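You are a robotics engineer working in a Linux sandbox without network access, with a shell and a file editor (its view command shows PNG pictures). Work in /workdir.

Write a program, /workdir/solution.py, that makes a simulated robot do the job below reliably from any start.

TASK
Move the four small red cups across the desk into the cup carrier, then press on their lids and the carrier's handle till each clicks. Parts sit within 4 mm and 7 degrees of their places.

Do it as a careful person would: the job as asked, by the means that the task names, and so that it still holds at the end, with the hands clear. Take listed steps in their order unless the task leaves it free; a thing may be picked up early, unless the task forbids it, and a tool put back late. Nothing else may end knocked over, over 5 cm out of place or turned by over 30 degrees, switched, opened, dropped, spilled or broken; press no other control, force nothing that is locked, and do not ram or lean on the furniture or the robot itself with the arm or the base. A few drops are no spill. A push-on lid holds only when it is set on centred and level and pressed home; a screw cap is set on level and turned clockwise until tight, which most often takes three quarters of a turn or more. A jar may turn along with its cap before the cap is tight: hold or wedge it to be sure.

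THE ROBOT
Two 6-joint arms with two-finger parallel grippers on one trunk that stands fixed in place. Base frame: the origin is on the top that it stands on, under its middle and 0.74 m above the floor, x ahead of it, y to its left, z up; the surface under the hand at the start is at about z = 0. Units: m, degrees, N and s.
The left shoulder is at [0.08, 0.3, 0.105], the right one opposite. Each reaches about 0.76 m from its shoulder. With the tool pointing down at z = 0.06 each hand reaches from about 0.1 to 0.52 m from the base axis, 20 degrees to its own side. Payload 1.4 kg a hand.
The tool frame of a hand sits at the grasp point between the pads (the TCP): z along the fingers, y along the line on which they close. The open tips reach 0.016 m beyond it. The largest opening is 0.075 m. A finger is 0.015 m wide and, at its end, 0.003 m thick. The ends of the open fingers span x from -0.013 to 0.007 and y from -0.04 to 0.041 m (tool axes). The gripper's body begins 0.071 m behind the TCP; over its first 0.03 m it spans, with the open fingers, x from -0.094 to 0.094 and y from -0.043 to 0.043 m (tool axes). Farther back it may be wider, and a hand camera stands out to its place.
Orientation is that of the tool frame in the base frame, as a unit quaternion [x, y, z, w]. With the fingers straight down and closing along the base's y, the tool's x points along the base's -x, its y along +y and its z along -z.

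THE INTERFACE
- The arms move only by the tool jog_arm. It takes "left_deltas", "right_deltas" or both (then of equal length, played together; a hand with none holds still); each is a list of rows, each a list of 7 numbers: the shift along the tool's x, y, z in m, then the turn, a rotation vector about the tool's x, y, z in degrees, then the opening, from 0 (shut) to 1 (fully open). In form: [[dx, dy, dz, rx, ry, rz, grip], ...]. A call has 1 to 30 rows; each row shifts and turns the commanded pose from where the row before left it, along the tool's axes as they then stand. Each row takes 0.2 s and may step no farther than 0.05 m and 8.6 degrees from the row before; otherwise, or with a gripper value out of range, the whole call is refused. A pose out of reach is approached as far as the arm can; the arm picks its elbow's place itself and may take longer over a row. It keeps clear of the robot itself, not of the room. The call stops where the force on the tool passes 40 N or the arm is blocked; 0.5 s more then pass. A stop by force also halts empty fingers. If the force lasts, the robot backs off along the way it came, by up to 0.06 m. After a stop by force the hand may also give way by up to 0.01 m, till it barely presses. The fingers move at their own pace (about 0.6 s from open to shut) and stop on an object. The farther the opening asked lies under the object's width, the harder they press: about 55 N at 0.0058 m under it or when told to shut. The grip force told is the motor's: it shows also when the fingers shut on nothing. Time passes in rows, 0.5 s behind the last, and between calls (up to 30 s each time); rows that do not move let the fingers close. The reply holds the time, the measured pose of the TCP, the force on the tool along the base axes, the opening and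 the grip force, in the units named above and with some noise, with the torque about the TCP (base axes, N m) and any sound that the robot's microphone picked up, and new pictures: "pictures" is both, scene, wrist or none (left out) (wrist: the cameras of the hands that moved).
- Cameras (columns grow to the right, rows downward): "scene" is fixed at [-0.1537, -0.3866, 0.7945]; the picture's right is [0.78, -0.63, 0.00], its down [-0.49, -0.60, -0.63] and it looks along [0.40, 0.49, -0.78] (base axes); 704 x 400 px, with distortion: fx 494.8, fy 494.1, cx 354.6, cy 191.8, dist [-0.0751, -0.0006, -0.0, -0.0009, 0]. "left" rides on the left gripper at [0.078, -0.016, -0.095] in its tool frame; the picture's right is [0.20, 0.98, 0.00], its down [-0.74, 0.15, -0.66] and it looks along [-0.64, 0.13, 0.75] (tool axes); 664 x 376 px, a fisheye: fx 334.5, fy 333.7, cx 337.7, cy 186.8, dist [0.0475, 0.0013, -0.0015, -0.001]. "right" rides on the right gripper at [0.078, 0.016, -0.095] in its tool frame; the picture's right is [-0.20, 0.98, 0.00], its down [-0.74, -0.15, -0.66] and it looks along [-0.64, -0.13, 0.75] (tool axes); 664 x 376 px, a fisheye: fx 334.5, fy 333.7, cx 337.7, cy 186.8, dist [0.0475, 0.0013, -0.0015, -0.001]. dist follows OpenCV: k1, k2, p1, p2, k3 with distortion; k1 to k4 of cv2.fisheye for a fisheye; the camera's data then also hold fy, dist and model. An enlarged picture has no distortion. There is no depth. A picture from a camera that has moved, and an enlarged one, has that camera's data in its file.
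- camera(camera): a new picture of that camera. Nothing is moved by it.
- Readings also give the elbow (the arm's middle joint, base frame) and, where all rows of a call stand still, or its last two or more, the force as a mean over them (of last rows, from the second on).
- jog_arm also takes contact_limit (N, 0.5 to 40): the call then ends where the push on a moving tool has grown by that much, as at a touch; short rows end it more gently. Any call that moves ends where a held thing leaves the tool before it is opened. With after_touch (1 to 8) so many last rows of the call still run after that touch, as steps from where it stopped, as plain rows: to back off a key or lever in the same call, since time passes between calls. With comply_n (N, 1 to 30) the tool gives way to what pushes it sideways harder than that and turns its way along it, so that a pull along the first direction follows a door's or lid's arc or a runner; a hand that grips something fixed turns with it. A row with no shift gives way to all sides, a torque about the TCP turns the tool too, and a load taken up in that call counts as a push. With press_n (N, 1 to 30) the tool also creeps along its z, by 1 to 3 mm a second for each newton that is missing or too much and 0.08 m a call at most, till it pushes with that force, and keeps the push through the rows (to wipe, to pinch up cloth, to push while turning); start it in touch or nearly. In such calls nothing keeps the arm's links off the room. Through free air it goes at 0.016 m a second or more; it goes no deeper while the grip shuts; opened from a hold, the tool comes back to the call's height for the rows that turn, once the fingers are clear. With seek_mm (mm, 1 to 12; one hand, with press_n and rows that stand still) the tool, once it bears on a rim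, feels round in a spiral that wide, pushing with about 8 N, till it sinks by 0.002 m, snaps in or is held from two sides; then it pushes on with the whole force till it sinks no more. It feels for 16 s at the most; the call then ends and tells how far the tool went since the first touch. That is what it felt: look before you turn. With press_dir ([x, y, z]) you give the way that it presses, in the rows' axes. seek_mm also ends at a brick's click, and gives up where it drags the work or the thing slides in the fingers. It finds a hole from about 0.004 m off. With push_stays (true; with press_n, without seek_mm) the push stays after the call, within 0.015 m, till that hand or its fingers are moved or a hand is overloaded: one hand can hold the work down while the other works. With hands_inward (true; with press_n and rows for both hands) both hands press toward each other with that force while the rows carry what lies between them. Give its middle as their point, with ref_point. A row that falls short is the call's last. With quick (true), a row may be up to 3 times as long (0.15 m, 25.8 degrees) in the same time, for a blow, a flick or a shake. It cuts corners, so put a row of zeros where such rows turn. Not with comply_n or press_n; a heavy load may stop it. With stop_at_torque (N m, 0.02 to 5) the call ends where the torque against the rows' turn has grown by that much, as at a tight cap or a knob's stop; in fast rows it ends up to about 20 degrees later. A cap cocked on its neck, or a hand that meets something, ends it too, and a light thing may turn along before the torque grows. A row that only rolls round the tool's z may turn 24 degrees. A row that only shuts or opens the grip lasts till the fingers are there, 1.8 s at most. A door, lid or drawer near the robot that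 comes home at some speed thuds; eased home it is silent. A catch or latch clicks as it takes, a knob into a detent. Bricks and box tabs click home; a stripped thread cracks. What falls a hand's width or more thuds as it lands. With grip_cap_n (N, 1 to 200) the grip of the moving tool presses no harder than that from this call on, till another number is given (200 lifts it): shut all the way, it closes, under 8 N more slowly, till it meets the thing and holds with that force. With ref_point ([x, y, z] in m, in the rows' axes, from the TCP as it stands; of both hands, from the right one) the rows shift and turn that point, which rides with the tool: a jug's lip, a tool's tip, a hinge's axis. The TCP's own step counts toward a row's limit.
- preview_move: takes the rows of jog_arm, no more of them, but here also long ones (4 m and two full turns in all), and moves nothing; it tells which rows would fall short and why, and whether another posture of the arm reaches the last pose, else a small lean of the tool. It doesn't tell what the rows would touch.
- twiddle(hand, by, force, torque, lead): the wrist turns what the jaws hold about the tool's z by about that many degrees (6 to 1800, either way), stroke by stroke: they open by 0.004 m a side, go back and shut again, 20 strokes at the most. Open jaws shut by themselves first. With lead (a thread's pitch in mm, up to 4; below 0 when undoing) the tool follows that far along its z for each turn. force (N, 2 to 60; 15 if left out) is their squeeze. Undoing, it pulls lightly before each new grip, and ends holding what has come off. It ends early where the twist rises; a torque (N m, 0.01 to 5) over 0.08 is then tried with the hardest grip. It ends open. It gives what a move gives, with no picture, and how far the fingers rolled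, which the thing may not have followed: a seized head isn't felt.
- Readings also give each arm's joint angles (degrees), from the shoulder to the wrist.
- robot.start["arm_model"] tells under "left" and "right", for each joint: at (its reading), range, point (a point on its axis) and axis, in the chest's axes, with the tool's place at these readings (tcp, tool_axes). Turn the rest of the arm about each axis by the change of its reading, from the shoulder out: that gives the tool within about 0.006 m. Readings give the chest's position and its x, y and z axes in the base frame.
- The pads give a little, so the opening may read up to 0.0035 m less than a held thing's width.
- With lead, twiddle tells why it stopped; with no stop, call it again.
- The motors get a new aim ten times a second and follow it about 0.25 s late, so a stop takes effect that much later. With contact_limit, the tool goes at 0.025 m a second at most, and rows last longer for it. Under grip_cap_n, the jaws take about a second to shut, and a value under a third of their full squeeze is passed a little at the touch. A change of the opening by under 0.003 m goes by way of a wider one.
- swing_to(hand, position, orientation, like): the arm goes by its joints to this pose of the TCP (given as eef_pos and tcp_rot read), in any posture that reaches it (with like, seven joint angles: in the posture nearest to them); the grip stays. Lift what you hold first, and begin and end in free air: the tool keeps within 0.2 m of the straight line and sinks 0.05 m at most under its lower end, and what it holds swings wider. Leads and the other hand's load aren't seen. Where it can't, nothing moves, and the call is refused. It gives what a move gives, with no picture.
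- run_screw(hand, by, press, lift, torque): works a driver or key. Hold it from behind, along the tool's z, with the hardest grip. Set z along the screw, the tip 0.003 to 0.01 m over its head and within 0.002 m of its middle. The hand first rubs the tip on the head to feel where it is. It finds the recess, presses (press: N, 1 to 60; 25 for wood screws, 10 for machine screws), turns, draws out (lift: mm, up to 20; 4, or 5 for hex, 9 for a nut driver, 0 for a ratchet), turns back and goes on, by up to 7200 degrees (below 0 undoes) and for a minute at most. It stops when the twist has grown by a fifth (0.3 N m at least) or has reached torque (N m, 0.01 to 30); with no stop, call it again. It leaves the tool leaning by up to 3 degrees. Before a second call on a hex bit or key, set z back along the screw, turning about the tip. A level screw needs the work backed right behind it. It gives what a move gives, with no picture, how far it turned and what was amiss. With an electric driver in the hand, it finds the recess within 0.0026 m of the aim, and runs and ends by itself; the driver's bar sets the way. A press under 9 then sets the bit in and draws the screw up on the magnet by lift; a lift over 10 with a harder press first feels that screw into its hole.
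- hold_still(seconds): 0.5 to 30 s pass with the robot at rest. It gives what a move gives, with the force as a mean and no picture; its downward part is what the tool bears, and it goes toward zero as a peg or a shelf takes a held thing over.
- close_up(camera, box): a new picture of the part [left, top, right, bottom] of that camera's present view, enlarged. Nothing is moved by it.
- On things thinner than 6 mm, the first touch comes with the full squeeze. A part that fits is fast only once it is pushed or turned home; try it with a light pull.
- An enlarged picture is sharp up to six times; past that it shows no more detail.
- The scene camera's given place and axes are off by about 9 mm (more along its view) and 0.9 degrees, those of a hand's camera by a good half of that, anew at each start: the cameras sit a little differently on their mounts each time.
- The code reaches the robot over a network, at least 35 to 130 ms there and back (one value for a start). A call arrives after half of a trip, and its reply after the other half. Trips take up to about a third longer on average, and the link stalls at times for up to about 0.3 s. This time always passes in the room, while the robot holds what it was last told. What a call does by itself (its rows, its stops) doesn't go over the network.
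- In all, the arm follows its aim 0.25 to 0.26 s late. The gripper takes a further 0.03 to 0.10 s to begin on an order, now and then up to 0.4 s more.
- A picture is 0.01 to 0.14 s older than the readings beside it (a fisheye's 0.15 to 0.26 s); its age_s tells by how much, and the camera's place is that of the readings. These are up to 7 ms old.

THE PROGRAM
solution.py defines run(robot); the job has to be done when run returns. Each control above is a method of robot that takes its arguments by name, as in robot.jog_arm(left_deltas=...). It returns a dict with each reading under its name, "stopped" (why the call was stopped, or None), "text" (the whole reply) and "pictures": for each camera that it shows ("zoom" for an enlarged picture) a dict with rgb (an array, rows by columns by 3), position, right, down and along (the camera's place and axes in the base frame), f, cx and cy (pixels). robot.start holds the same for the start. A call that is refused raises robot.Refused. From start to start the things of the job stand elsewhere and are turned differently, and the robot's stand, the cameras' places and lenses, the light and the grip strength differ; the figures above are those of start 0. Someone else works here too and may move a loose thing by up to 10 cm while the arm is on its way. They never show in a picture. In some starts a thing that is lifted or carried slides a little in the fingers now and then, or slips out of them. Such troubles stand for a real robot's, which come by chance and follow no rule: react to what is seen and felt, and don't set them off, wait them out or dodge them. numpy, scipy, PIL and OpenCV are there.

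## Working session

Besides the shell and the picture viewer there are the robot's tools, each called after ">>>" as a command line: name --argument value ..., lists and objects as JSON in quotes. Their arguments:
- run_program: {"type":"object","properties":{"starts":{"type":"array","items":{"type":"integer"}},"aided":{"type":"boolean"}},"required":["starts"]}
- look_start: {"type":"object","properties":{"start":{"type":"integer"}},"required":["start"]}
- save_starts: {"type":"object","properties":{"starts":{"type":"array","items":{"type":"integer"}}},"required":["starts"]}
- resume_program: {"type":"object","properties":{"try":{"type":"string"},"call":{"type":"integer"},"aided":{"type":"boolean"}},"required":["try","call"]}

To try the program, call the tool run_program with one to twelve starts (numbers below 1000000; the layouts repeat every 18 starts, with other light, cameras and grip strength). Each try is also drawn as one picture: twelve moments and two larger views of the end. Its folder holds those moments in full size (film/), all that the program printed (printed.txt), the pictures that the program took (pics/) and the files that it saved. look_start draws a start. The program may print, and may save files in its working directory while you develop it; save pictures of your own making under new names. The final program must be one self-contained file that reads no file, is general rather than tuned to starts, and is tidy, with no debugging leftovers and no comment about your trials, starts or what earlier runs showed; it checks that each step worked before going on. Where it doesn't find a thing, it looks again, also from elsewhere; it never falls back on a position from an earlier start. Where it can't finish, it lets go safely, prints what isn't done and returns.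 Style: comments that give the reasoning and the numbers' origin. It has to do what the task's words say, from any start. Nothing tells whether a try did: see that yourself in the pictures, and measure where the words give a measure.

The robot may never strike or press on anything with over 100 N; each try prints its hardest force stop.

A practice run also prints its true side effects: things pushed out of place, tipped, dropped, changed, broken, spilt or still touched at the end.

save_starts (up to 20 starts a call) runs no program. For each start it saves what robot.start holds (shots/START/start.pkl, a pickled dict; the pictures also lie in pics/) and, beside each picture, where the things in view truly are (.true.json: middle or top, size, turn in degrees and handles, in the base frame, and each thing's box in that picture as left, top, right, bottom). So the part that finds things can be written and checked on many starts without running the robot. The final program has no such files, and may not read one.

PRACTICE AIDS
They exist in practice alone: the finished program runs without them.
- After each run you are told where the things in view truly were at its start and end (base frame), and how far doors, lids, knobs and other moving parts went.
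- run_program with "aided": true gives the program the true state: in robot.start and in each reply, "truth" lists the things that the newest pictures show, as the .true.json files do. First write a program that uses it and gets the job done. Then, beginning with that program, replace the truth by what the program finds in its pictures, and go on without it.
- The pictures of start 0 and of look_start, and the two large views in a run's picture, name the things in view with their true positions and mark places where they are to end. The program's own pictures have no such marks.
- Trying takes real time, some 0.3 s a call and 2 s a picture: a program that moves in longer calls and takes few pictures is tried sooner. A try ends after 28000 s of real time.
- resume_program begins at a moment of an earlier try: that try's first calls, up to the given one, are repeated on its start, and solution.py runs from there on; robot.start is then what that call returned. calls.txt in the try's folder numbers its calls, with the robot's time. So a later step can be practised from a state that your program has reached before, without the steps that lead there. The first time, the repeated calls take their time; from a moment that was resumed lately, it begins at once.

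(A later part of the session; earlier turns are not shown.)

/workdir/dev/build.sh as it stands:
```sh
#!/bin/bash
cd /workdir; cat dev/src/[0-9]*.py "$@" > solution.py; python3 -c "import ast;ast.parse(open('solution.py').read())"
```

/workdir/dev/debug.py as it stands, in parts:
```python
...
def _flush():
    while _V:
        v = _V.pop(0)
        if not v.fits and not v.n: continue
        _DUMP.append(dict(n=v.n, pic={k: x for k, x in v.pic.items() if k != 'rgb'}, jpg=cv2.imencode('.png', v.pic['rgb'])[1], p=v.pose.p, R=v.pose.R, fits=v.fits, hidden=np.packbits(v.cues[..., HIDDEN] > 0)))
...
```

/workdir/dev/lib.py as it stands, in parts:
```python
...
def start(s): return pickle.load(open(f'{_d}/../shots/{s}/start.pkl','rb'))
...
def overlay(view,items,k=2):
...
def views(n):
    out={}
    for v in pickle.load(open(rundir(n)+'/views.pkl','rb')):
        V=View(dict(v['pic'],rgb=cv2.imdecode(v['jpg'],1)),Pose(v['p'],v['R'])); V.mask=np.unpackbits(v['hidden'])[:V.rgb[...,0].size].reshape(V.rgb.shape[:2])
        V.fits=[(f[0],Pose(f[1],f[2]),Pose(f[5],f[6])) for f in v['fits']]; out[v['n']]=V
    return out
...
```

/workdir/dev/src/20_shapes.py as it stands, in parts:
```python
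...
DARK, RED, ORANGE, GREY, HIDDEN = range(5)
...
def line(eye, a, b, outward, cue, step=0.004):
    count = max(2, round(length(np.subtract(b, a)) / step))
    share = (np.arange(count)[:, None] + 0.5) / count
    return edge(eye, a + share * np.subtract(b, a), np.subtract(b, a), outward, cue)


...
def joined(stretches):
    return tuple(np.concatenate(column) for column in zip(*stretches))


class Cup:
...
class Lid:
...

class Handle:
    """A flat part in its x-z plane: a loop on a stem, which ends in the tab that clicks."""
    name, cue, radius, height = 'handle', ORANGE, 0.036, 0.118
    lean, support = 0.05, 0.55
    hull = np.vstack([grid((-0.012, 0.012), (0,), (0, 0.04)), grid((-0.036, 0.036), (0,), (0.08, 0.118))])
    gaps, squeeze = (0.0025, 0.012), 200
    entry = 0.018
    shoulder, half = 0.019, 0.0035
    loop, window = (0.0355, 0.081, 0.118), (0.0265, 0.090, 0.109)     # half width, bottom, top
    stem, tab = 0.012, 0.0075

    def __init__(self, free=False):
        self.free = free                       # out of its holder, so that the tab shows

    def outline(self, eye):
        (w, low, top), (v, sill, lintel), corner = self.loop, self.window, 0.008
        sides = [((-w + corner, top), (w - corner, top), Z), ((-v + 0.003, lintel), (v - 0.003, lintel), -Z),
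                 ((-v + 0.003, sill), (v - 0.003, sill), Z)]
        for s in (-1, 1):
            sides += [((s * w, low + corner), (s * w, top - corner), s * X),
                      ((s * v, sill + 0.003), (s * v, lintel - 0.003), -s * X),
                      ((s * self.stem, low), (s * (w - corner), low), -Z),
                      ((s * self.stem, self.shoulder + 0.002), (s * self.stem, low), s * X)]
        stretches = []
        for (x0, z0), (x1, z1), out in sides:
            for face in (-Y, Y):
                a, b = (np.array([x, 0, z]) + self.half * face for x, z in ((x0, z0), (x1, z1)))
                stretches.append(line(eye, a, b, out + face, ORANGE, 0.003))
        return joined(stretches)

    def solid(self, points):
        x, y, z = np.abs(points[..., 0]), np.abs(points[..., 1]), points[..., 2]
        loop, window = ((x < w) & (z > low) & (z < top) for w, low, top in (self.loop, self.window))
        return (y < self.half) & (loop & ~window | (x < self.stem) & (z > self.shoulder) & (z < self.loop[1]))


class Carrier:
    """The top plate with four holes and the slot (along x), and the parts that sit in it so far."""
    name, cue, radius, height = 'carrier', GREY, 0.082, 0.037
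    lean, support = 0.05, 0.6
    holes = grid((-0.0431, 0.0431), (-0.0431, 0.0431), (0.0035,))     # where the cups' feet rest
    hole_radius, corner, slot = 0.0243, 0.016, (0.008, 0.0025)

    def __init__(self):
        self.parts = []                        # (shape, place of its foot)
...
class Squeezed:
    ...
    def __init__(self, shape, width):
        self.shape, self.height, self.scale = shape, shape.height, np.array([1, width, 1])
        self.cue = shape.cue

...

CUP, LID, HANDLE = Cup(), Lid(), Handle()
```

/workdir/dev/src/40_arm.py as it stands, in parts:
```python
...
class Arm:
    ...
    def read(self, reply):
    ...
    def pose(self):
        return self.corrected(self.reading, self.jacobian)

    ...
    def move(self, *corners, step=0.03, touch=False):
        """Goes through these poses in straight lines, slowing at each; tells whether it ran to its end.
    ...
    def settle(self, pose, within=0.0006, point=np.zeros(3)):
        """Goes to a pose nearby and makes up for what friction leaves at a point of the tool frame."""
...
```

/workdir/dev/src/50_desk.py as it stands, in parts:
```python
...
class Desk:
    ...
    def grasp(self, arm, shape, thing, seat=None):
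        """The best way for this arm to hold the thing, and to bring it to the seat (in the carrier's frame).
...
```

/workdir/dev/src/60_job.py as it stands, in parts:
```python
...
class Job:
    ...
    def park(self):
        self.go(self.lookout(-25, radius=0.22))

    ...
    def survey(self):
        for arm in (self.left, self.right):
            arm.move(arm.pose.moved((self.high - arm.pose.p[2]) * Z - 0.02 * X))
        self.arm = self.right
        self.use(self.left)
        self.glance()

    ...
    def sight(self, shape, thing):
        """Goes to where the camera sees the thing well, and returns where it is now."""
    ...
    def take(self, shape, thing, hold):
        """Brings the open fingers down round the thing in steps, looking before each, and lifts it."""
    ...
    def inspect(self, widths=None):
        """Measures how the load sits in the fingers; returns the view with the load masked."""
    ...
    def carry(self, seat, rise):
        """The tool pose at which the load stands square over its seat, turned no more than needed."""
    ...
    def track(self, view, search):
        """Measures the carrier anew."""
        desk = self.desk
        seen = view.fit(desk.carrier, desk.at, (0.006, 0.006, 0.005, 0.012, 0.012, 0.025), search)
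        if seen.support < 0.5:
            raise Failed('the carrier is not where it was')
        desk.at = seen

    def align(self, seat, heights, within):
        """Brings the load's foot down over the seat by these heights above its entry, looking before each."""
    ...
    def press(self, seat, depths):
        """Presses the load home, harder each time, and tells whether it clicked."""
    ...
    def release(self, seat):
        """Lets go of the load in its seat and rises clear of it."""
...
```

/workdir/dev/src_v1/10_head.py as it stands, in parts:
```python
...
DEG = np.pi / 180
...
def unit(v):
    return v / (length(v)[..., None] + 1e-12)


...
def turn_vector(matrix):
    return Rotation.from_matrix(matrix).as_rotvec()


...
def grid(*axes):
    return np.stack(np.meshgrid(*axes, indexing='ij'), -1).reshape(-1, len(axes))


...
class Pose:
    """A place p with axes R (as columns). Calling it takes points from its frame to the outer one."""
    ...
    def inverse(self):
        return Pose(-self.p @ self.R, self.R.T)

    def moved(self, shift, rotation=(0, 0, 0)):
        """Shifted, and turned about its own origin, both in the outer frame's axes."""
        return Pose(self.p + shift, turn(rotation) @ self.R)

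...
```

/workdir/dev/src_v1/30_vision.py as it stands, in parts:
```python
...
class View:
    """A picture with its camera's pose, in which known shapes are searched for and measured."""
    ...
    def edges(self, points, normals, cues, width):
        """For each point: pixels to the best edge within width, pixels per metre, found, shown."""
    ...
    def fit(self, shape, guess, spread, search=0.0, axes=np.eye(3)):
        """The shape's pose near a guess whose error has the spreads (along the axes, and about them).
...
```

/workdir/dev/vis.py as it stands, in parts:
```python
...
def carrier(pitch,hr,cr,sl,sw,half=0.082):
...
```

```bash
cd /workdir; sed -n '/#13 /,$p;/^#14 /,$p' runs/014_start13/log.txt | uniq | cut -c1-190
```

```text
#14 29.2 l move<go n12 [381.3,68.8,185.5] F [-7.7,4.1,-7.0] gap 75.2 0N  err [-0.9,-2.5,0.6] rot [-2.8,-3.5,-0.1] 
   v15 find<note handle [420.1,49.7,11.6] d [-0.9,1.4,1.6] tilt [-0.2,-0.3] yaw 88.6 sup 0.95/0.51 seen 1.00 sd [1.0,0.8,1.0]
#16 34.2 l move<go n19 [420.3,55.3,172.1] F [-1.6,1.0,1.6] gap 75.2 0N  err [0.6,1.5,1.5] rot [-3.2,-5.4,0.1] 
   v17 follow<take handle [420.5,47.1,10.2] d [0.4,-2.6,-1.4] tilt [0.3,-0.3] yaw 89.0 sup 0.96/0.80 seen 0.90 sd [0.6,3.7,2.5]
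#18 36.0 l move<settle n5 [419.9,49.5,149.2] F [-8.5,5.3,-4.6] gap 75.2 0N  err [-0.3,-1.1,1.0] rot [-0.1,-0.2,-0.2] 
   v19 follow<take handle [418.3,44.2,9.3] d [-2.2,-3.0,-0.9] tilt [0.2,0.1] yaw 88.8 sup 0.94/0.81 seen 1.00 sd [0.5,3.0,1.9]
#20 38.8 l move<settle n10 [417.7,47.2,86.3] F [-2.1,2.2,0.7] gap 75.2 0N  err [-0.7,-0.5,-1.9] rot [0.2,0.6,0.1] 
#21 40.0 l nudge<settle n3 [418.2,46.7,87.0] F [4.1,-2.9,1.2] gap 75.2 0N  e 0.9 1.5 went [0.1,-0.1,0.0,-0.2,0.2,0.3]
   v22 follow<take handle [417.8,43.8,10.8] d [-0.5,-0.3,1.5] tilt [0.5,0.1] yaw 88.7 sup 0.57/0.45 seen 1.00 sd [0.6,3.6,1.1]
#23 41.4 l nudge<settle n3 [417.8,46.1,87.3] F [-0.4,1.0,-1.8] gap 75.2 0N  e 1.1 2.0 went [0.2,0.1,-0.3,0.1,-0.0,0.2]
#24 42.6 l nudge<settle n3 [417.9,45.6,89.0] F [7.3,-4.4,1.6] gap 75.2 0N  e 0.8 1.5 went [0.1,-0.2,-0.0,-0.0,0.2,-0.1]
#25 43.8 l nudge<settle n3 [418.1,46.0,89.8] F [8.9,-6.7,2.3] gap 75.2 0N  e 1.3 1.4 went [-0.0,-0.0,-0.1,0.1,0.1,-0.0]
   v26 follow<take handle [418.2,44.2,11.2] d [0.5,0.4,0.4] tilt [0.3,0.1] yaw 88.7 sup 0.74/0.59 seen 1.00 sd [0.5,2.7,0.8]
#27 45.5 l fingers<take n3 [418.2,46.5,89.9] F [7.5,-4.3,2.2] gap 6.0 55N grip_cap_n=200 
#28 46.5 l take n2 [418.2,46.5,89.9] F [7.8,-4.5,0.6] gap 6.0 55N 
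#29 48.1 l move<take n5 [420.8,44.5,124.3] F [-8.6,7.8,-4.6] gap 6.0 55N  err [2.6,-2.0,6.4] rot [-0.5,-0.8,0.0] 
   v30 inspect<take held1.000 [421.6,42.2,45.4] d [-0.7,-0.4,-0.0] tilt [-0.6,-0.4] yaw 88.9 sup 1.00/0.67 seen 0.36 sd [1.8,0.4,2.0]
#32 51.5 l move<go n12 [278.1,48.9,200.5] F [5.5,-5.6,4.1] gap 6.0 55N  err [-0.5,-1.9,0.1] rot [-0.8,-0.9,-0.0] 
   v33 inspect<align held1.000 [280.1,46.3,121.9] d [0.1,-0.2,0.0] tilt [-0.7,-0.9] yaw 88.9 sup 1.00/0.77 seen 0.36 sd [1.8,0.4,2.0]
   v33 track<align carrier [281.4,49.3,10.1] d [2.5,1.1,0.1] tilt [-0.1,0.0] yaw 89.0 sup 0.96/0.61 seen 0.45 sd [0.2,0.5,0.7]
#34 54.0 l move<settle n8 [279.3,51.4,154.7] F [5.1,-6.7,2.7] gap 6.0 54N  err [-1.7,-1.2,-0.7] rot [-0.1,0.3,0.2] 
#35 55.1 l nudge<settle n3 [281.1,52.5,154.6] F [2.7,-4.5,3.3] gap 6.0 55N  e 2.5 2.6 went [-0.4,-0.0,0.1,-0.1,-0.1,-0.3]
   v36 inspect<align held1.000 [281.3,50.4,75.7] d [-0.0,-0.0,0.0] tilt [-0.4,0.2] yaw 89.1 sup 1.00/0.74 seen 0.36 sd [1.8,0.4,2.0]
   v36 track<align carrier [281.6,48.3,10.5] d [0.2,-1.0,0.4] tilt [-0.5,-0.0] yaw 88.9 sup 0.98/0.69 seen 0.56 sd [0.1,0.3,0.4]
#37 57.0 l move<settle n5 [281.5,49.8,134.3] F [4.9,-4.6,3.1] gap 6.0 55N  err [0.4,-2.3,0.5] rot [-0.3,-0.0,-0.1] 
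#38 58.1 l nudge<settle n3 [281.3,52.6,133.5] F [4.7,-4.0,2.9] gap 6.0 55N  e 2.7 2.8 went [0.0,-0.6,0.9,-0.4,0.6,-0.0]
   v39 inspect<align held1.000 [282.8,50.6,54.8] d [0.1,0.0,0.0] tilt [-0.3,-0.6] yaw 88.9 sup 1.00/0.77 seen 0.36 sd [1.8,0.4,2.0]
   v39 track<align carrier [281.2,47.6,10.7] d [-0.3,-0.7,0.3] tilt [-0.3,-0.2] yaw 88.7 sup 0.89/0.63 seen 0.62 sd [0.1,0.3,0.3]
#40 59.5 l move<settle n3 [281.7,49.0,131.5] F [0.3,0.9,2.9] gap 6.0 55N  err [1.4,-2.0,2.4] rot [-0.6,-0.3,0.1] 
#41 60.7 l nudge<settle n3 [280.8,50.2,128.3] F [1.6,0.2,2.6] gap 6.0 55N  e 6.9 7.5 went [0.0,0.3,0.3,0.0,0.1,0.2]
#42 61.9 l nudge<settle n3 [279.4,50.3,127.8] F [4.6,-3.4,2.5] gap 6.0 55N  e 1.9 2.1 went [0.2,-0.1,0.3,-0.0,0.0,0.1]
#43 63.1 l nudge<settle n3 [279.7,50.6,127.8] F [2.0,-1.0,1.0] gap 6.0 55N  e 2.6 2.9 went [-0.0,0.0,0.0,0.0,0.1,-0.0]
#44 64.3 l nudge<settle n3 [280.1,51.3,127.6] F [4.4,-3.7,2.1] gap 6.0 54N  e 1.5 2.0 went [-0.0,-0.0,0.1,-0.0,0.2,-0.0]
#45 65.5 l nudge<settle n3 [279.4,50.6,129.6] F [4.6,-4.1,2.2] gap 6.0 55N  e 1.4 2.2 went [0.3,-0.4,0.1,-0.1,0.3,0.1]
   v46 inspect<align held1.000 [281.2,48.8,51.2] d [0.1,-0.0,0.0] tilt [-0.2,-0.9] yaw 88.7 sup 1.00/0.82 seen 0.36 sd [1.8,0.4,2.0]
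   v46 track<align carrier [280.5,47.7,11.2] d [-0.7,0.1,0.5] tilt [-0.3,-0.2] yaw 88.8 sup 0.88/0.57 seen 0.63 sd [0.1,0.3,0.3]
#47 66.9 l nudge<settle n3 [279.1,50.4,129.6] F [5.6,-4.1,1.2] gap 6.0 55N  e 2.4 3.0 went [0.1,0.1,-0.1,-0.0,-0.2,0.2]
#48 68.1 l nudge<settle n3 [279.7,51.4,129.0] F [4.7,-6.1,3.1] gap 6.0 54N  e 1.5 2.1 went [-0.2,0.0,0.1,0.0,-0.0,0.0]
#49 69.3 l nudge<settle n3 [279.4,51.3,129.0] F [5.3,-5.2,3.4] gap 6.0 55N  e 1.4 1.9 went [-0.0,-0.0,0.0,-0.0,-0.1,0.0]
   v50 inspect<align held1.000 [281.1,49.4,50.4] d [0.0,-0.0,0.0] tilt [-0.4,-0.7] yaw 89.0 sup 1.00/0.84 seen 0.36 sd [1.8,0.4,2.0]
   v50 track<align carrier [281.1,48.2,11.1] d [0.6,0.5,-0.1] tilt [-0.3,0.0] yaw 89.1 sup 0.85/0.60 seen 0.63 sd [0.1,0.3,0.3]
#52 71.7 l move<press n7 [279.6,48.9,110.6] F [0.2,-0.6,2.7] gap 6.0 55N  err [-1.2,-2.5,2.2] rot [-0.1,-0.2,-0.1] 
#53 72.9 l move<press n3 [280.1,48.9,106.4] F [1.0,-2.1,9.4] gap 6.0 56N  heard: snap err [-0.7,-2.4,8.0] rot [-0.4,-0.1,-0.0] 
#54 73.9 l move<press n2 [279.9,48.7,106.6] F [-1.2,0.5,2.9] gap 6.0 55N  err [-0.2,-0.2,0.2] rot [-0.0,-0.0,-0.1] 
clicked True
   v56 inspect held1.000 [280.4,46.5,27.9] d [-0.2,0.3,-0.0] tilt [-0.9,-0.1] yaw 88.6 sup 1.00/0.76 seen 0.37 sd [1.8,0.4,2.0]
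   v56 track carrier [280.3,47.8,10.5] d [-0.8,-0.4,-0.6] tilt [-0.2,0.0] yaw 89.0 sup 0.95/0.65 seen 0.61 sd [0.1,0.2,0.2]
#57 75.6 l fingers<release n3 [279.8,48.7,106.5] F [0.1,1.4,1.8] gap 19.2 0N 
#58 78.0 l move<release n9 [281.3,46.9,183.5] F [-5.2,5.6,-4.4] gap 19.2 0N  err [1.5,-1.8,0.4] rot [-0.1,0.1,-0.2] 
#59 80.0 l fingers<release n3 [281.4,47.3,183.6] F [-0.6,0.9,-0.2] gap 74.8 0N 
   v60 track<release carrier [280.9,47.8,10.7] d [0.6,-0.0,0.3] tilt [-0.4,-0.1] yaw 88.6 sup 0.65/0.40 seen 0.70 sd [0.2,0.4,0.5]
   v60 release handle [280.6,47.8,27.7] d [-0.2,-0.1,-2.1] tilt [0.3,0.1] yaw 88.4 sup 1.00/0.79 seen 0.95 sd [0.5,3.9,2.7]
#61 86.9 l move<go n30 [251.6,384.6,183.1] F [-3.5,-2.1,-4.6] gap 74.8 0N 
#62 88.2 l move<go n3 [252.4,390.5,177.1] F [3.8,1.4,3.7] gap 74.8 0N  err [-6.8,-2.4,0.2] rot [-0.5,0.6,0.3] 
left bend [-1.3,-1.3,0.2] offset [0.0,0.0,3.1] mount [76.4,-15.7,-94.9] clicks 1 fric [0.8,1.1,0.9,1.0,1.1,1.0]
right bend [0.0,0.0,0.0] offset [0.0,0.0,0.0] mount [77.5,16.5,-94.9] clicks 0 fric [1.0,1.0,1.0,1.0,1.0,1.0]
cpu 13 calls 62
```

```bash
cd /workdir; python3 dev/show.py 14 0.75 3 15 17 22 30:200,0,500,260 50:200,0,500,260 56:200,0,500,260 31r 51r 55r
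```

```text
(no output)
```

View /workdir/dev/a.png

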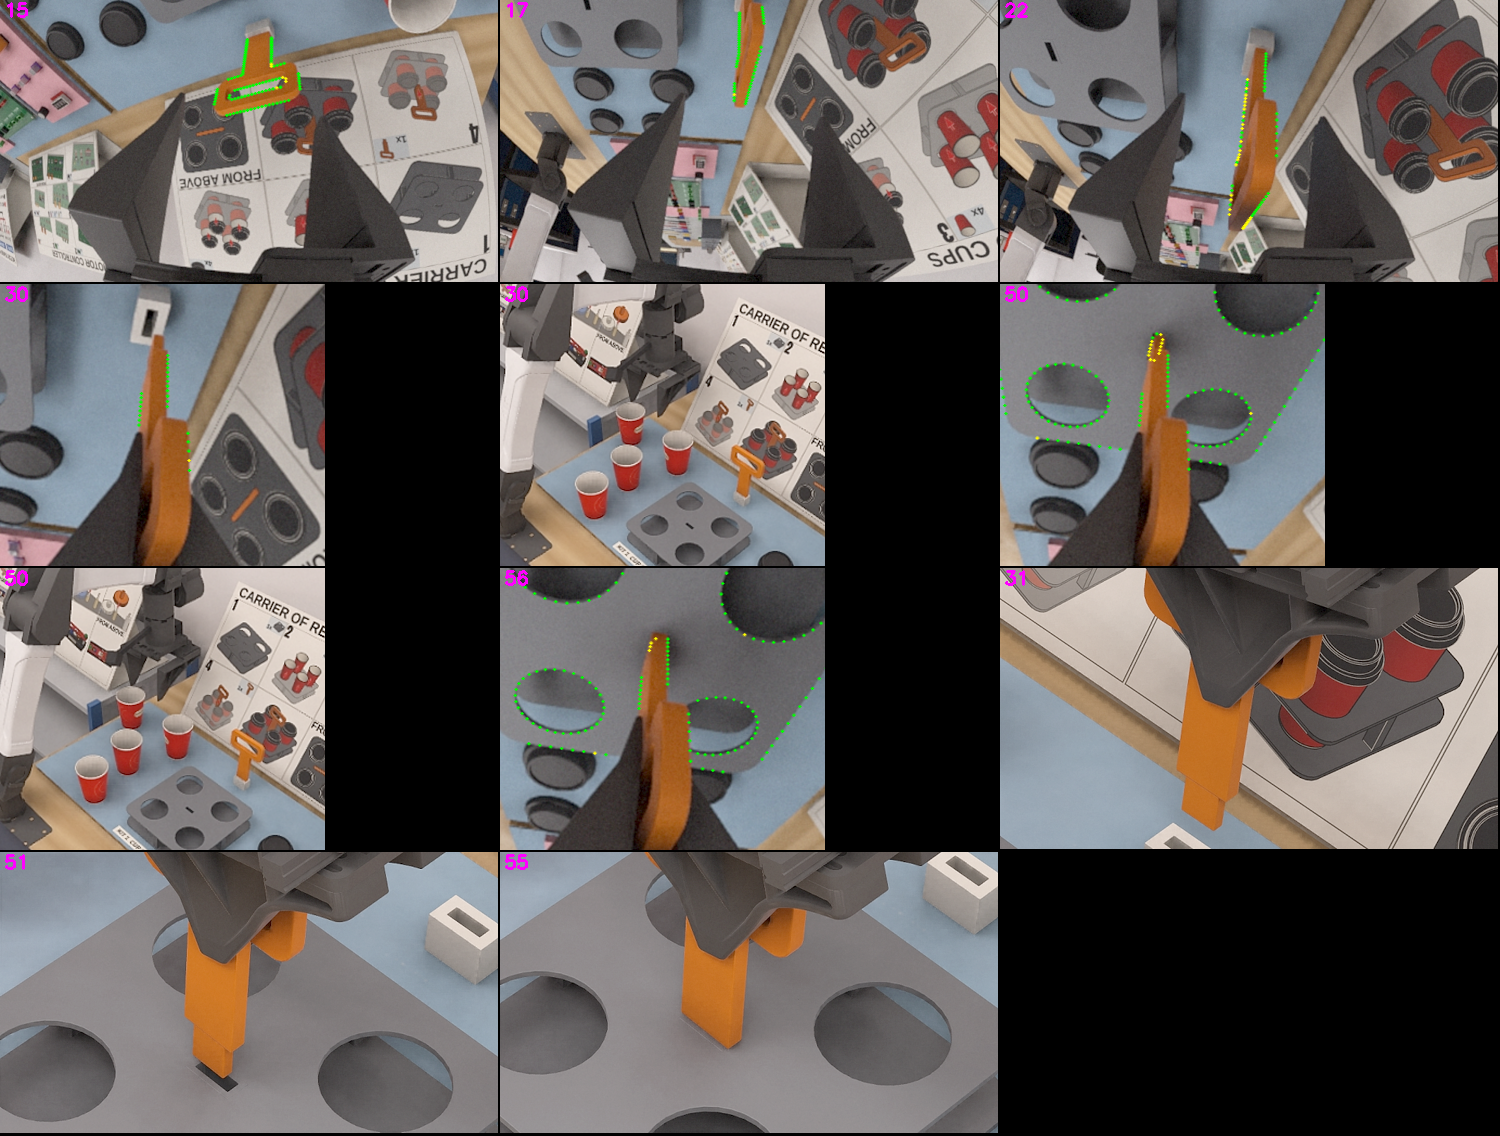

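```bash
cd /workdir/dev; python3 - <<'E'
import re
S='src/20_shapes.py'; s=open(S).read()
a=s.index('class Handle:'); b=s.index('class Carrier:')
s=s[:a]+'''class Handle:
    """A flat part in its x-z plane: a loop on a stem, which ends in the tab that clicks."""
    name, cue, radius, height = 'handle', ORANGE, 0.036, 0.118
    lean, support = 0.05, 0.55
    hull = np.vstack([grid((-0.012, 0.012), (0,), (0, 0.04)), grid((-0.036, 0.036), (0,), (0.08, 0.118))])
    gaps, squeeze = (0.0025, 0.012), 200
    entry = 0.018
    # Slabs with rounded corners: half width, half thickness, bottom, top, corner radius.
    tab, stem = (0.0075, 0.002, 0, 0.018, 0), (0.012, 0.0035, 0.018, 0.085, 0)
    loop, window = (0.0355, 0.0035, 0.081, 0.118, 0.008), (0.0265, 0.0035, 0.090, 0.109, 0.003)

    def __init__(self, free):
        self.slabs = [self.stem, self.loop] + [self.tab] * free       # the tab shows only out of a slot

    def outline(self, eye):
        stretches = []
        for slab in (*self.slabs, self.window):
            (width, half, low, top, corner), sign = slab, -1 if slab is self.window else 1
            middle, inner = (low + top) / 2 * Z, np.array([width - corner, 0, (top - low) / 2 - corner])
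            for out, along in ((X, Z), (-X, Z), (Z, X), (-Z, X)):
                side, reach = middle + out * (inner + corner), along * inner
                stretches += [line(eye, side - reach + half * face, side + reach + half * face, sign * out + face,
                                   ORANGE, 0.003) for face in (-Y, Y)]
            # Seen edge on, it ends where the line of sight grazes a corner.
            for quarter in grid((-1, 1), (0,), (-1, 1)) if sign > 0 else ():
                centre = middle + quarter * inner
                out = unit(np.cross(Y, centre - eye))
                out *= np.sign(out @ quarter)
                if (out * quarter >= 0).all():
                    point = centre + corner * out
                    stretches.append(line(eye, point - 0.8 * half * Y, point + 0.8 * half * Y, out, ORANGE, 0.0008))
        return joined(stretches)

    def solid(self, points):
        def within(width, half, low, top, corner):
            x = np.maximum(np.abs(points[..., 0]) - width + corner, 0)
            z = np.maximum(np.abs(points[..., 2] - (low + top) / 2) - (top - low) / 2 + corner, 0)
            return (np.abs(points[..., 1]) < half) & (np.hypot(x, z) <= corner)
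        return np.any([within(*slab) for slab in self.slabs], 0) & ~within(*self.window)


'''+s[b:]
s=s.replace("CUP, LID, HANDLE = Cup(), Lid(), Handle()","CUP, LID, HANDLE, FREE_HANDLE = Cup(), Lid(), Handle(free=False), Handle(free=True)")
open(S,'w').write(s)
E
cat > t11.py <<'E'
from lib import *
from scipy.optimize import minimize
V=views(14)
H=FREE_HANDLE
held={n:[f for f in V[n].fits if f[0]=='Squeezed'][0][1] for n in (30,50,56)}
ims=[]
for n,m in ((31,30),(51,50),(55,56)):
    v=V[n]; g=held[m]
    p=v.fit(H,g,(0.02,0.02,0.02,0.05,0.05,0.05),0.03); p=v.fit(H,p,(0.02,0.02,0.02,0.05,0.05,0.05),0.004); print(n,p.p*1e3,p.support,p.spread*1e3, v.rgb.shape)
    ims.append(overlay(v,[(H,p)],1))
for n in (30,50):
    v=V[n]; v.cues[...,HIDDEN]=v.mask; g=held[n]
    p=v.fit(H,g,(0.002,0.002,0.002,0.04,0.02,0.02),0.003); print(n,p.p*1e3,(p.p-g.p)*1e3,turn_vector(p.R@g.R.T)/DEG,p.support,p.spread*1e3)
    ims.append(overlay(v,[(H,p)],4)[120:720,1200:1700])
h=600
ims=[cv2.resize(i[:,i.shape[1]//4:-i.shape[1]//3] if k<3 else i,None,fx=h/i.shape[0],fy=h/i.shape[0]) for k,i in enumerate(ims)]
cv2.imwrite('a.png',np.hstack([ims[0],ims[1],ims[3],ims[4]]))
E
python3 t11.py
```

```text
Traceback (most recent call last):
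  File "/workdir/dev/t11.py", line 5, in <module>
    held={n:[f for f in V[n].fits if f[0]=='Squeezed'][0][1] for n in (30,50,56)}
            ~~~~~~~~~~~~~~~~~~~~~~~~~~~~~~~~~~~~~~~~~~^^^
IndexError: list index out of range
```

View /workdir/dev/a.png

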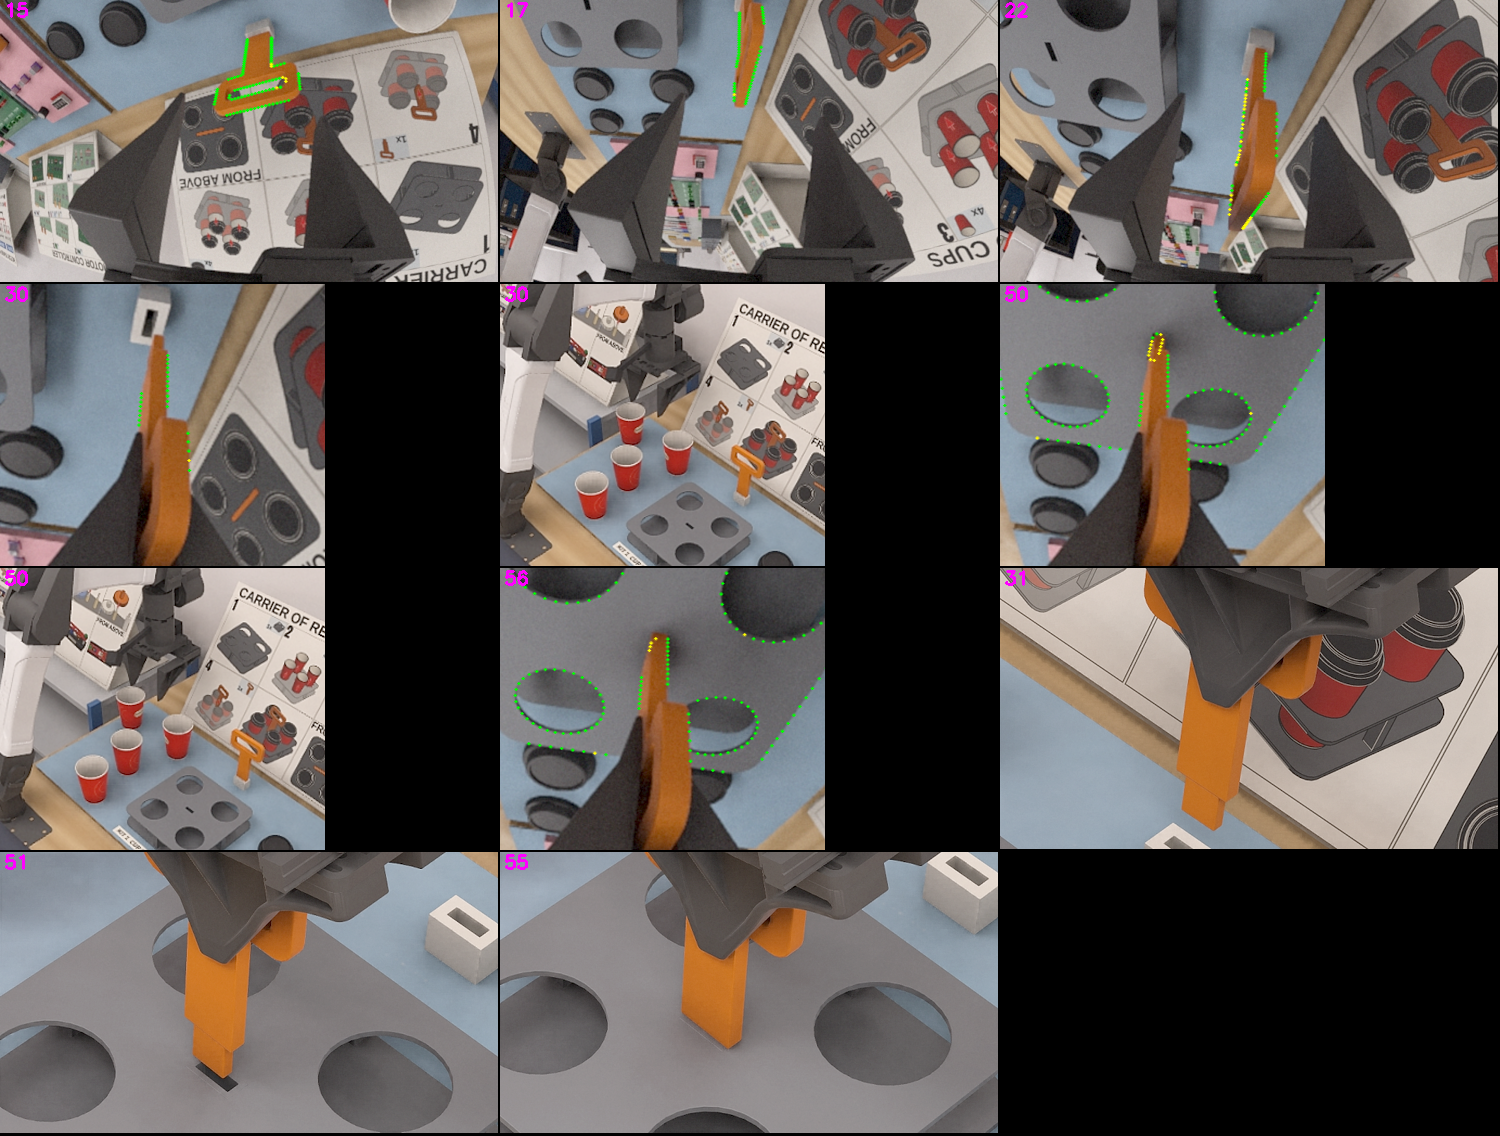

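```bash
cd /workdir/dev; python3 - <<'E'
s=open('lib.py').read()
s=s.replace("        V=View(dict(v['pic']","        if v['n'] in out and not v['fits']: continue\n        V=View(dict(v['pic']")
open('lib.py','w').write(s)
s=open('debug.py').read()
s=s.replace("if not v.fits and not v.n: continue","if not v.fits and (not v.n or v.pic is _JOB[0].robot.start['pictures']['scene']): continue")
open('debug.py','w').write(s)
E
python3 t11.py
```

```text
31 [411.1  49.9  12.6] 0.45 [2.3 1.7 2.9 1.7 4.  5.3] (397, 704, 3)
51 [264.6  53.   23.4] 0.47413793103448276 [ 5.1  4.8  8.4  2.8  3.6 19.4] (397, 704, 3)
55 [263.1  48.9   3.4] 0.4298245614035088 [ 4.2  3.9  7.   2.1  4.9 16.9] (397, 704, 3)
30 [421.6  42.5  45.3] [ 0.   0.3 -0.1] [ 0.   0.  -0.2] 0.7894736842105263 [ 0.3  1.1  1.7 39.8 16.5 18.4]
50 [281.   50.3  49.8] [-0.1  1.  -0.6] [-0.1 -0.1  0. ] 0.68 [ 0.3  1.1  1.7 39.5 14.2 17. ]
```

View /workdir/dev/a.png

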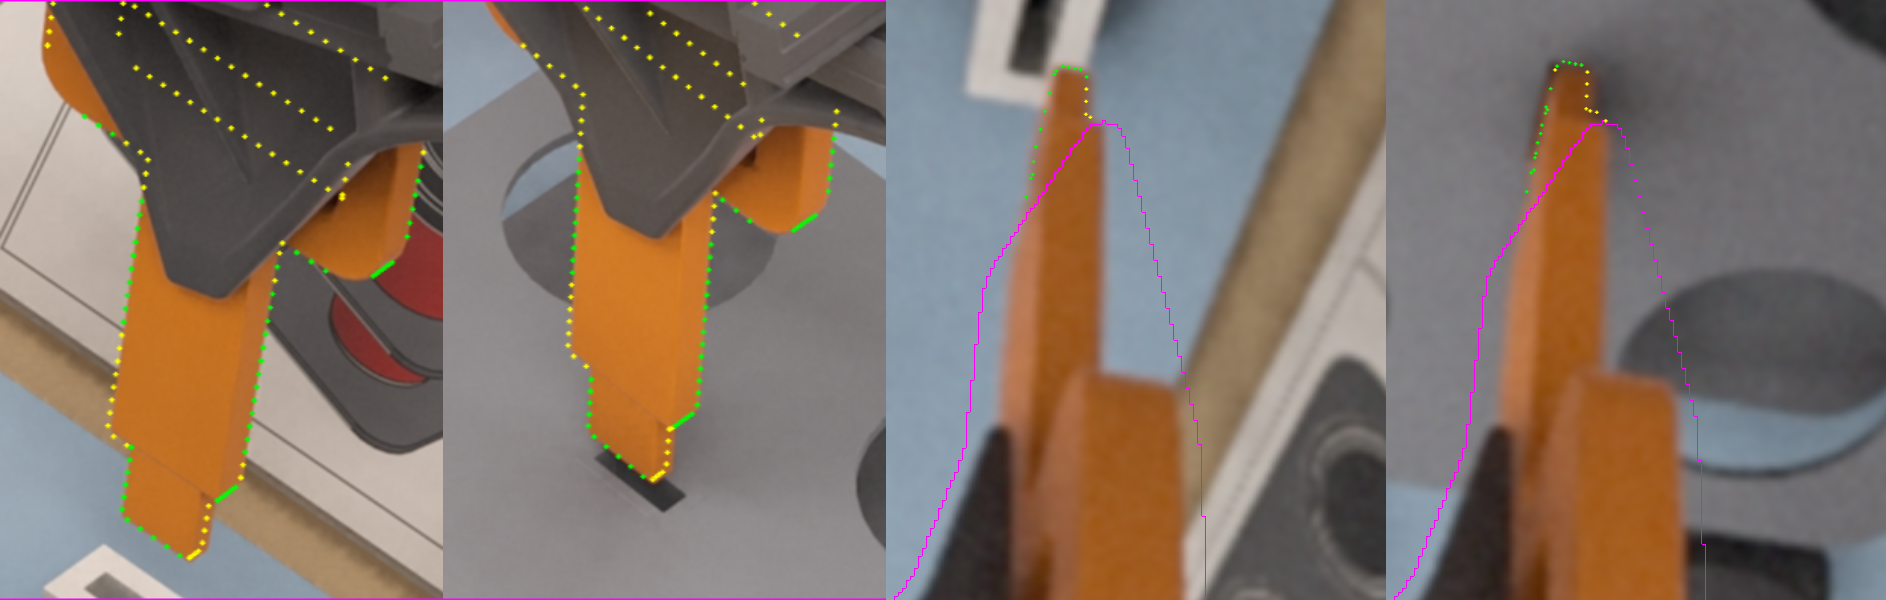

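```bash
cd /workdir/dev; cat > t11.py <<'E'
from lib import *
from scipy.optimize import minimize
V=views(14)
held={n:[f for f in V[n].fits if f[0]=='Squeezed'][0][1] for n in (30,36,50,56)}
def mk(q):
    H=Handle(True); H.tab=(q[0],q[1],0,q[2],0); H.stem=(q[3],q[4],q[2],0.085,0); H.loop=(q[5],q[4],q[6],0.118,q[7]); H.slabs=[H.stem,H.loop,H.tab]; return H
q=np.array([7.5,2,18,12,3.5,35.5,81,8])/1e3
P0={}
for n,m in ((31,30),(51,50)):
    v=V[n]; g=held[m]; H=mk(q)
    p=v.fit(H,g,(0.02,0.02,0.02,0.05,0.05,0.05),0.03); P0[n]=v.fit(H,p,(0.02,0.02,0.02,0.05,0.05,0.05),0.004)
mount=Pose()
for n in (30,36,50): P0[n]=held[n]
def cost(x,show=False):
    H=mk(x/1e3); c=0
    for n,g in P0.items():
        v=V[n]; p=v.fit(H,g,(0.003,0.003,0.003,0.03,0.03,0.03))
        P,N,C=v.outline(H,p); off,sc,f,sh=v.edges(P,N,C,2); c+=np.where(f,np.minimum(off**2,1.5),0).sum()/f.sum()
        if show: print(n,(p.p-g.p)*1e3,turn_vector(p.R@g.R.T)/DEG,round(p.support,2),p.spread[:3]*1e3,p.spread[3:]/DEG); ims.append(overlay(v,[(H,p)],4)[120:1000,1150:1700] if n in(30,50) else overlay(v,[(H,p)],2)[:,350:900])
    return c+(((x-q*1e3)/3)**2).sum()*0.02
r=minimize(cost,q*1e3,method='Powell',options=dict(maxfev=260,xtol=0.05)); print(r.x.round(2).tolist(),r.fun,cost(q*1e3))
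ims=[]; cost(r.x,True)
cv2.imwrite('a.png',np.hstack([cv2.resize(i,None,fx=700/i.shape[0],fy=700/i.shape[0]) for i in (ims[0],ims[2],ims[4])]))
E
time python3 t11.py
```

```text
[6.19, -1.15, 17.13, 11.8, 3.5, 35.88, 80.91, 7.9] 0.6131464482869513 1.5242873799370416
31 [-0.  -0.8  1.9] [-0.1 -1.1  0.3] 0.45 [1.2 0.9 1.5] [0.1 0.2 0.3]
51 [ 0.8 -0.   0.5] [-0.1 -0.9  0.5] 0.45 [1.1 1.1 1.9] [0.1 0.2 0.3]
30 [-0.3  2.   0.8] [1.  0.2 0.5] 0.47 [0.2 0.7 0.9] [0.4 0.3 0.4]
36 [ 0.1 -0.3  0.4] [ 0.1  0.  -0. ] 0.5 [0.2 0.8 0.4] [0.3 0.2 0.3]
50 [-0.1  0.5  1.3] [-0.  -0.   0.2] 0.48 [0.2 0.8 0.5] [0.4 0.2 0.3]
real	0m49.445s
user	0m49.194s
sys	0m0.460s
```

View /workdir/dev/a.png

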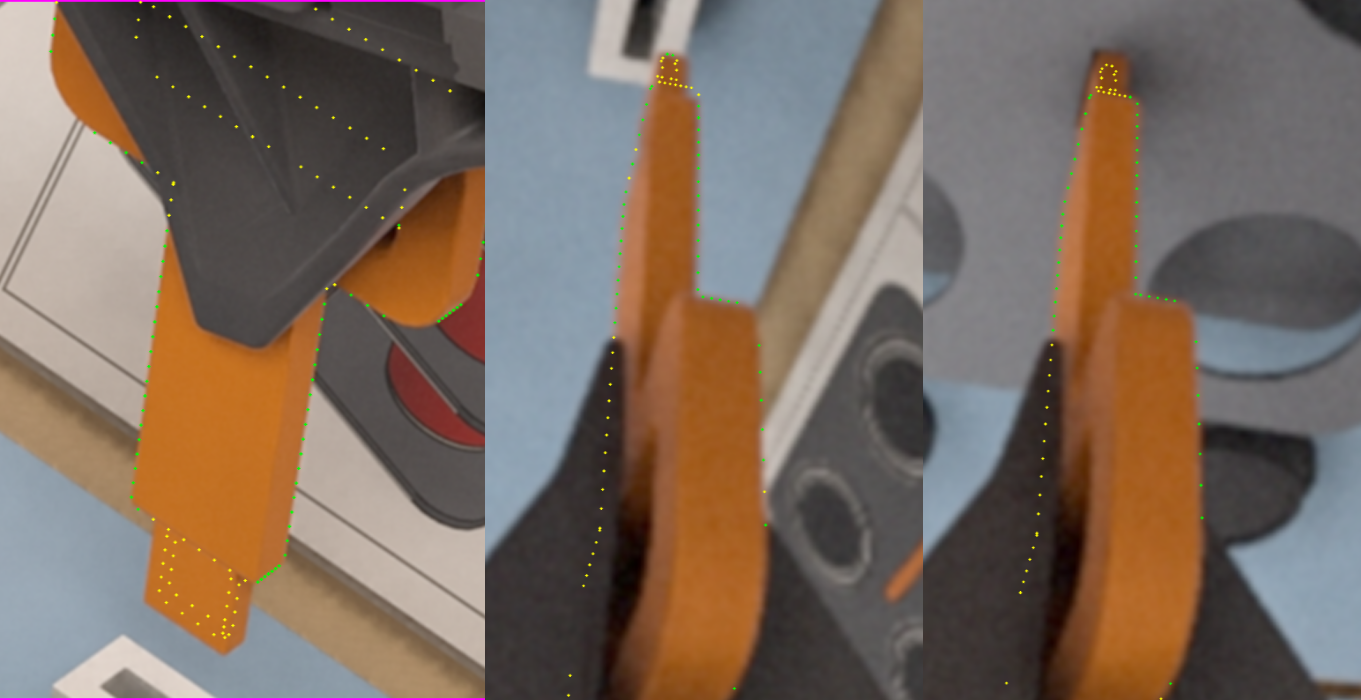

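```bash
cd /workdir/dev; python3 - <<'E'
s=open('t11.py').read()
s=s.replace("c+=np.where(f,np.minimum(off**2,1.5),0).sum()/f.sum()","low=p.inverse()(P)[:,2]<0.05; c+=np.where(f,np.minimum(off**2,3),3)[low].mean()")
s=s.replace("q=np.array([7.5,2,18,12,3.5,35.5,81,8])","q=np.array([8,2.4,18,11.8,3.5,35.9,81,8])")
s=s.replace("r=minimize(cost,q*1e3,method='Powell',options=dict(maxfev=260,xtol=0.05));","r=minimize(lambda y:cost(np.r_[y,q[3:]*1e3]),q[:3]*1e3,method='Nelder-Mead',options=dict(maxfev=90)); r.x=np.r_[r.x,q[3:]*1e3];")
open('t11.py','w').write(s)
E
python3 t11.py
```

```text
[7.91, 2.42, 18.23, 11.8, 3.5, 35.9, 81.0, 8.0] 0.4830653475071696 0.9309043787979094
31 [-0.3 -0.2  0.3] [-0.  0. -0.] 0.64 [1.1 0.8 1.4] [0.1 0.1 0.3]
51 [-0.2 -0.2  0.2] [-0. -0. -0.] 0.65 [1.1 1.1 1.9] [0.1 0.1 0.3]
30 [-0.   1.   1.7] [-0.1 -0.1  0.2] 0.62 [0.1 0.6 0.9] [0.3 0.2 0.3]
36 [0.  0.7 0.7] [ 0.4 -0.   0. ] 0.65 [0.1 0.4 0.3] [0.2 0.1 0.3]
50 [-0.1  1.7  1.5] [ 0.4 -0.1  0.2] 0.63 [0.1 0.4 0.3] [0.2 0.1 0.3]
```

```bash
cd /workdir/dev; python3 - <<'E'
def sub(f,a,b):
    s=open(f).read(); assert s.count(a)==1,(f,a,s.count(a)); open(f,'w').write(s.replace(a,b))
S='src/20_shapes.py'
sub(S,"tab, stem = (0.0075, 0.002, 0, 0.018, 0), (0.012, 0.0035, 0.018, 0.085, 0)","tab, stem = (0.0079, 0.0024, 0, 0.0182, 0), (0.0118, 0.0035, 0.0182, 0.085, 0)")
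sub(S,"loop, window = (0.0355,","loop, window = (0.0359,")
sub(S,"        self.shape, self.height, self.scale = shape, shape.height, np.array([1, width, 1])\n        self.cue = shape.cue","        self.shape = FREE_HANDLE if shape is HANDLE else shape\n        self.cue, self.height, self.scale = shape.cue, shape.height, np.array([1, width, 1])")
E
cat > x2.py <<'E'


def _exp(self):
    self.survey(); arm = self.left; seat = (self.desk.carrier.height - HANDLE.entry) * Z
    thing = self.sight(HANDLE, self.desk.loose[HANDLE][0])
    self.take(HANDLE, thing, self.desk.grasp(arm, HANDLE, thing, seat)[1])
    self.align(seat, (0.075, 0.03, 0.008, 0.003), 0.001)
    def rel(): return self.desk.at.inverse()(arm.pose(arm.held.p)) * 1e3 - (0, 0, 37)
    for off in ((0, 5), (5, 0), (-5, 0), (0, -3.5), (3.5, 0), (-3.5, 0), (0, 2.5), (2.5, 0), (-2.5, 0), (0, -1.5), (1.5, 0), (-1.5, 0)):
        s = seat + np.r_[off, 0] / 1e3
        for _ in range(2):
            arm.settle(self.carry(s, 0.021), 0.0005, arm.held.p); self.track(self.inspect(), 0.004)
        a = rel(); arm.move(self.carry(s, 0.011), step=0.004, touch=True); f = arm.force; self.track(self.inspect(), 0.004)
        P('TEST', off, a, '->', rel(), 'F', f)
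        arm.move(arm.pose.moved((3 - rel()[2]) / 1e3 * Z), step=0.005)
    self.align(seat, (0.008, 0.003), 0.001)
    P('clicked', self.press(seat, (0.01, 0.02, 0.03)))
    self.track(self.inspect(), 0.004)
    self.release(seat)
    self.park()
Job.run = _exp
E
./build.sh dev/x2.py dev/debug.py
```

```text
(no output)
```

>>> run_program --starts '[11]'

```text
start 11: the program ran to its end; ended at 266 s after 236 calls; force stops 0; side effects: none; picture: runs/015_start11/film.png
truly, at the start (base frame, m): small red cup middle [0.491, 0.328, 0.048], turned -64.0 degrees; small red cup middle [0.438, 0.192, 0.048], turned -120.0 degrees; small red cup middle [0.339, 0.238, 0.048], turned 99.0 degrees; small red cup middle [0.241, 0.271, 0.048], turned 177.0 degrees; small black lid middle [0.492, -0.196, 0.018], turned 5.0 degrees; small black lid middle [0.379, -0.184, 0.018], turned -5.0 degrees; small black lid middle [0.275, -0.103, 0.018], turned -90.0 degrees; small black lid middle [0.187, -0.192, 0.013], turned -130.0 degrees; carrier handle middle [0.465, 0.045, 0.071], turned -90.0 degrees; display module middle [0.43, -0.305, 0.022], turned -90.0 degrees; driver module middle [0.36, -0.281, 0.024], turned -90.0 degrees; driver module middle [0.36, -0.334, 0.024], turned -90.0 degrees; encoder knob middle [0.43, -0.38, 0.028], turned -90.0 degrees; plug-in relay middle [0.29, -0.3, 0.033], turned -90.0 degrees; driver module middle [0.36, -0.387, 0.024], turned -90.0 degrees; plug-in relay middle [0.29, -0.375, 0.033], turned -90.0 degrees
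truly, at the end (base frame, m): small red cup middle [0.491, 0.328, 0.048], turned -64.0 degrees; small red cup middle [0.438, 0.192, 0.048], turned -120.0 degrees; small red cup middle [0.339, 0.253, 0.048], turned 95.0 degrees; small red cup middle [0.241, 0.271, 0.048], turned 177.0 degrees; small black lid middle [0.492, -0.196, 0.018], turned 5.0 degrees; small black lid middle [0.379, -0.184, 0.018], turned -5.0 degrees; small black lid middle [0.275, -0.103, 0.018], turned -90.0 degrees; small black lid middle [0.187, -0.192, 0.013], turned -130.0 degrees; carrier handle middle [0.331, 0.193, 0.069], turned 87.0 degrees; plug-in relay middle [0.29, -0.375, 0.033], turned -90.0 degrees; plug-in relay middle [0.29, -0.3, 0.033], turned -90.0 degrees; cup carrier middle [0.326, 0.044, 0.029], turned -90.0 degrees; driver module middle [0.36, -0.387, 0.024], turned -90.0 degrees; driver module middle [0.36, -0.334, 0.024], turned -90.0 degrees; cup practice board middle [0.36, 0.06, 0.015], turned -90.0 degrees; driver module middle [0.36, -0.281, 0.024], turned -90.0 degrees
<run_path>.Failed: the carrier is not where it was
```

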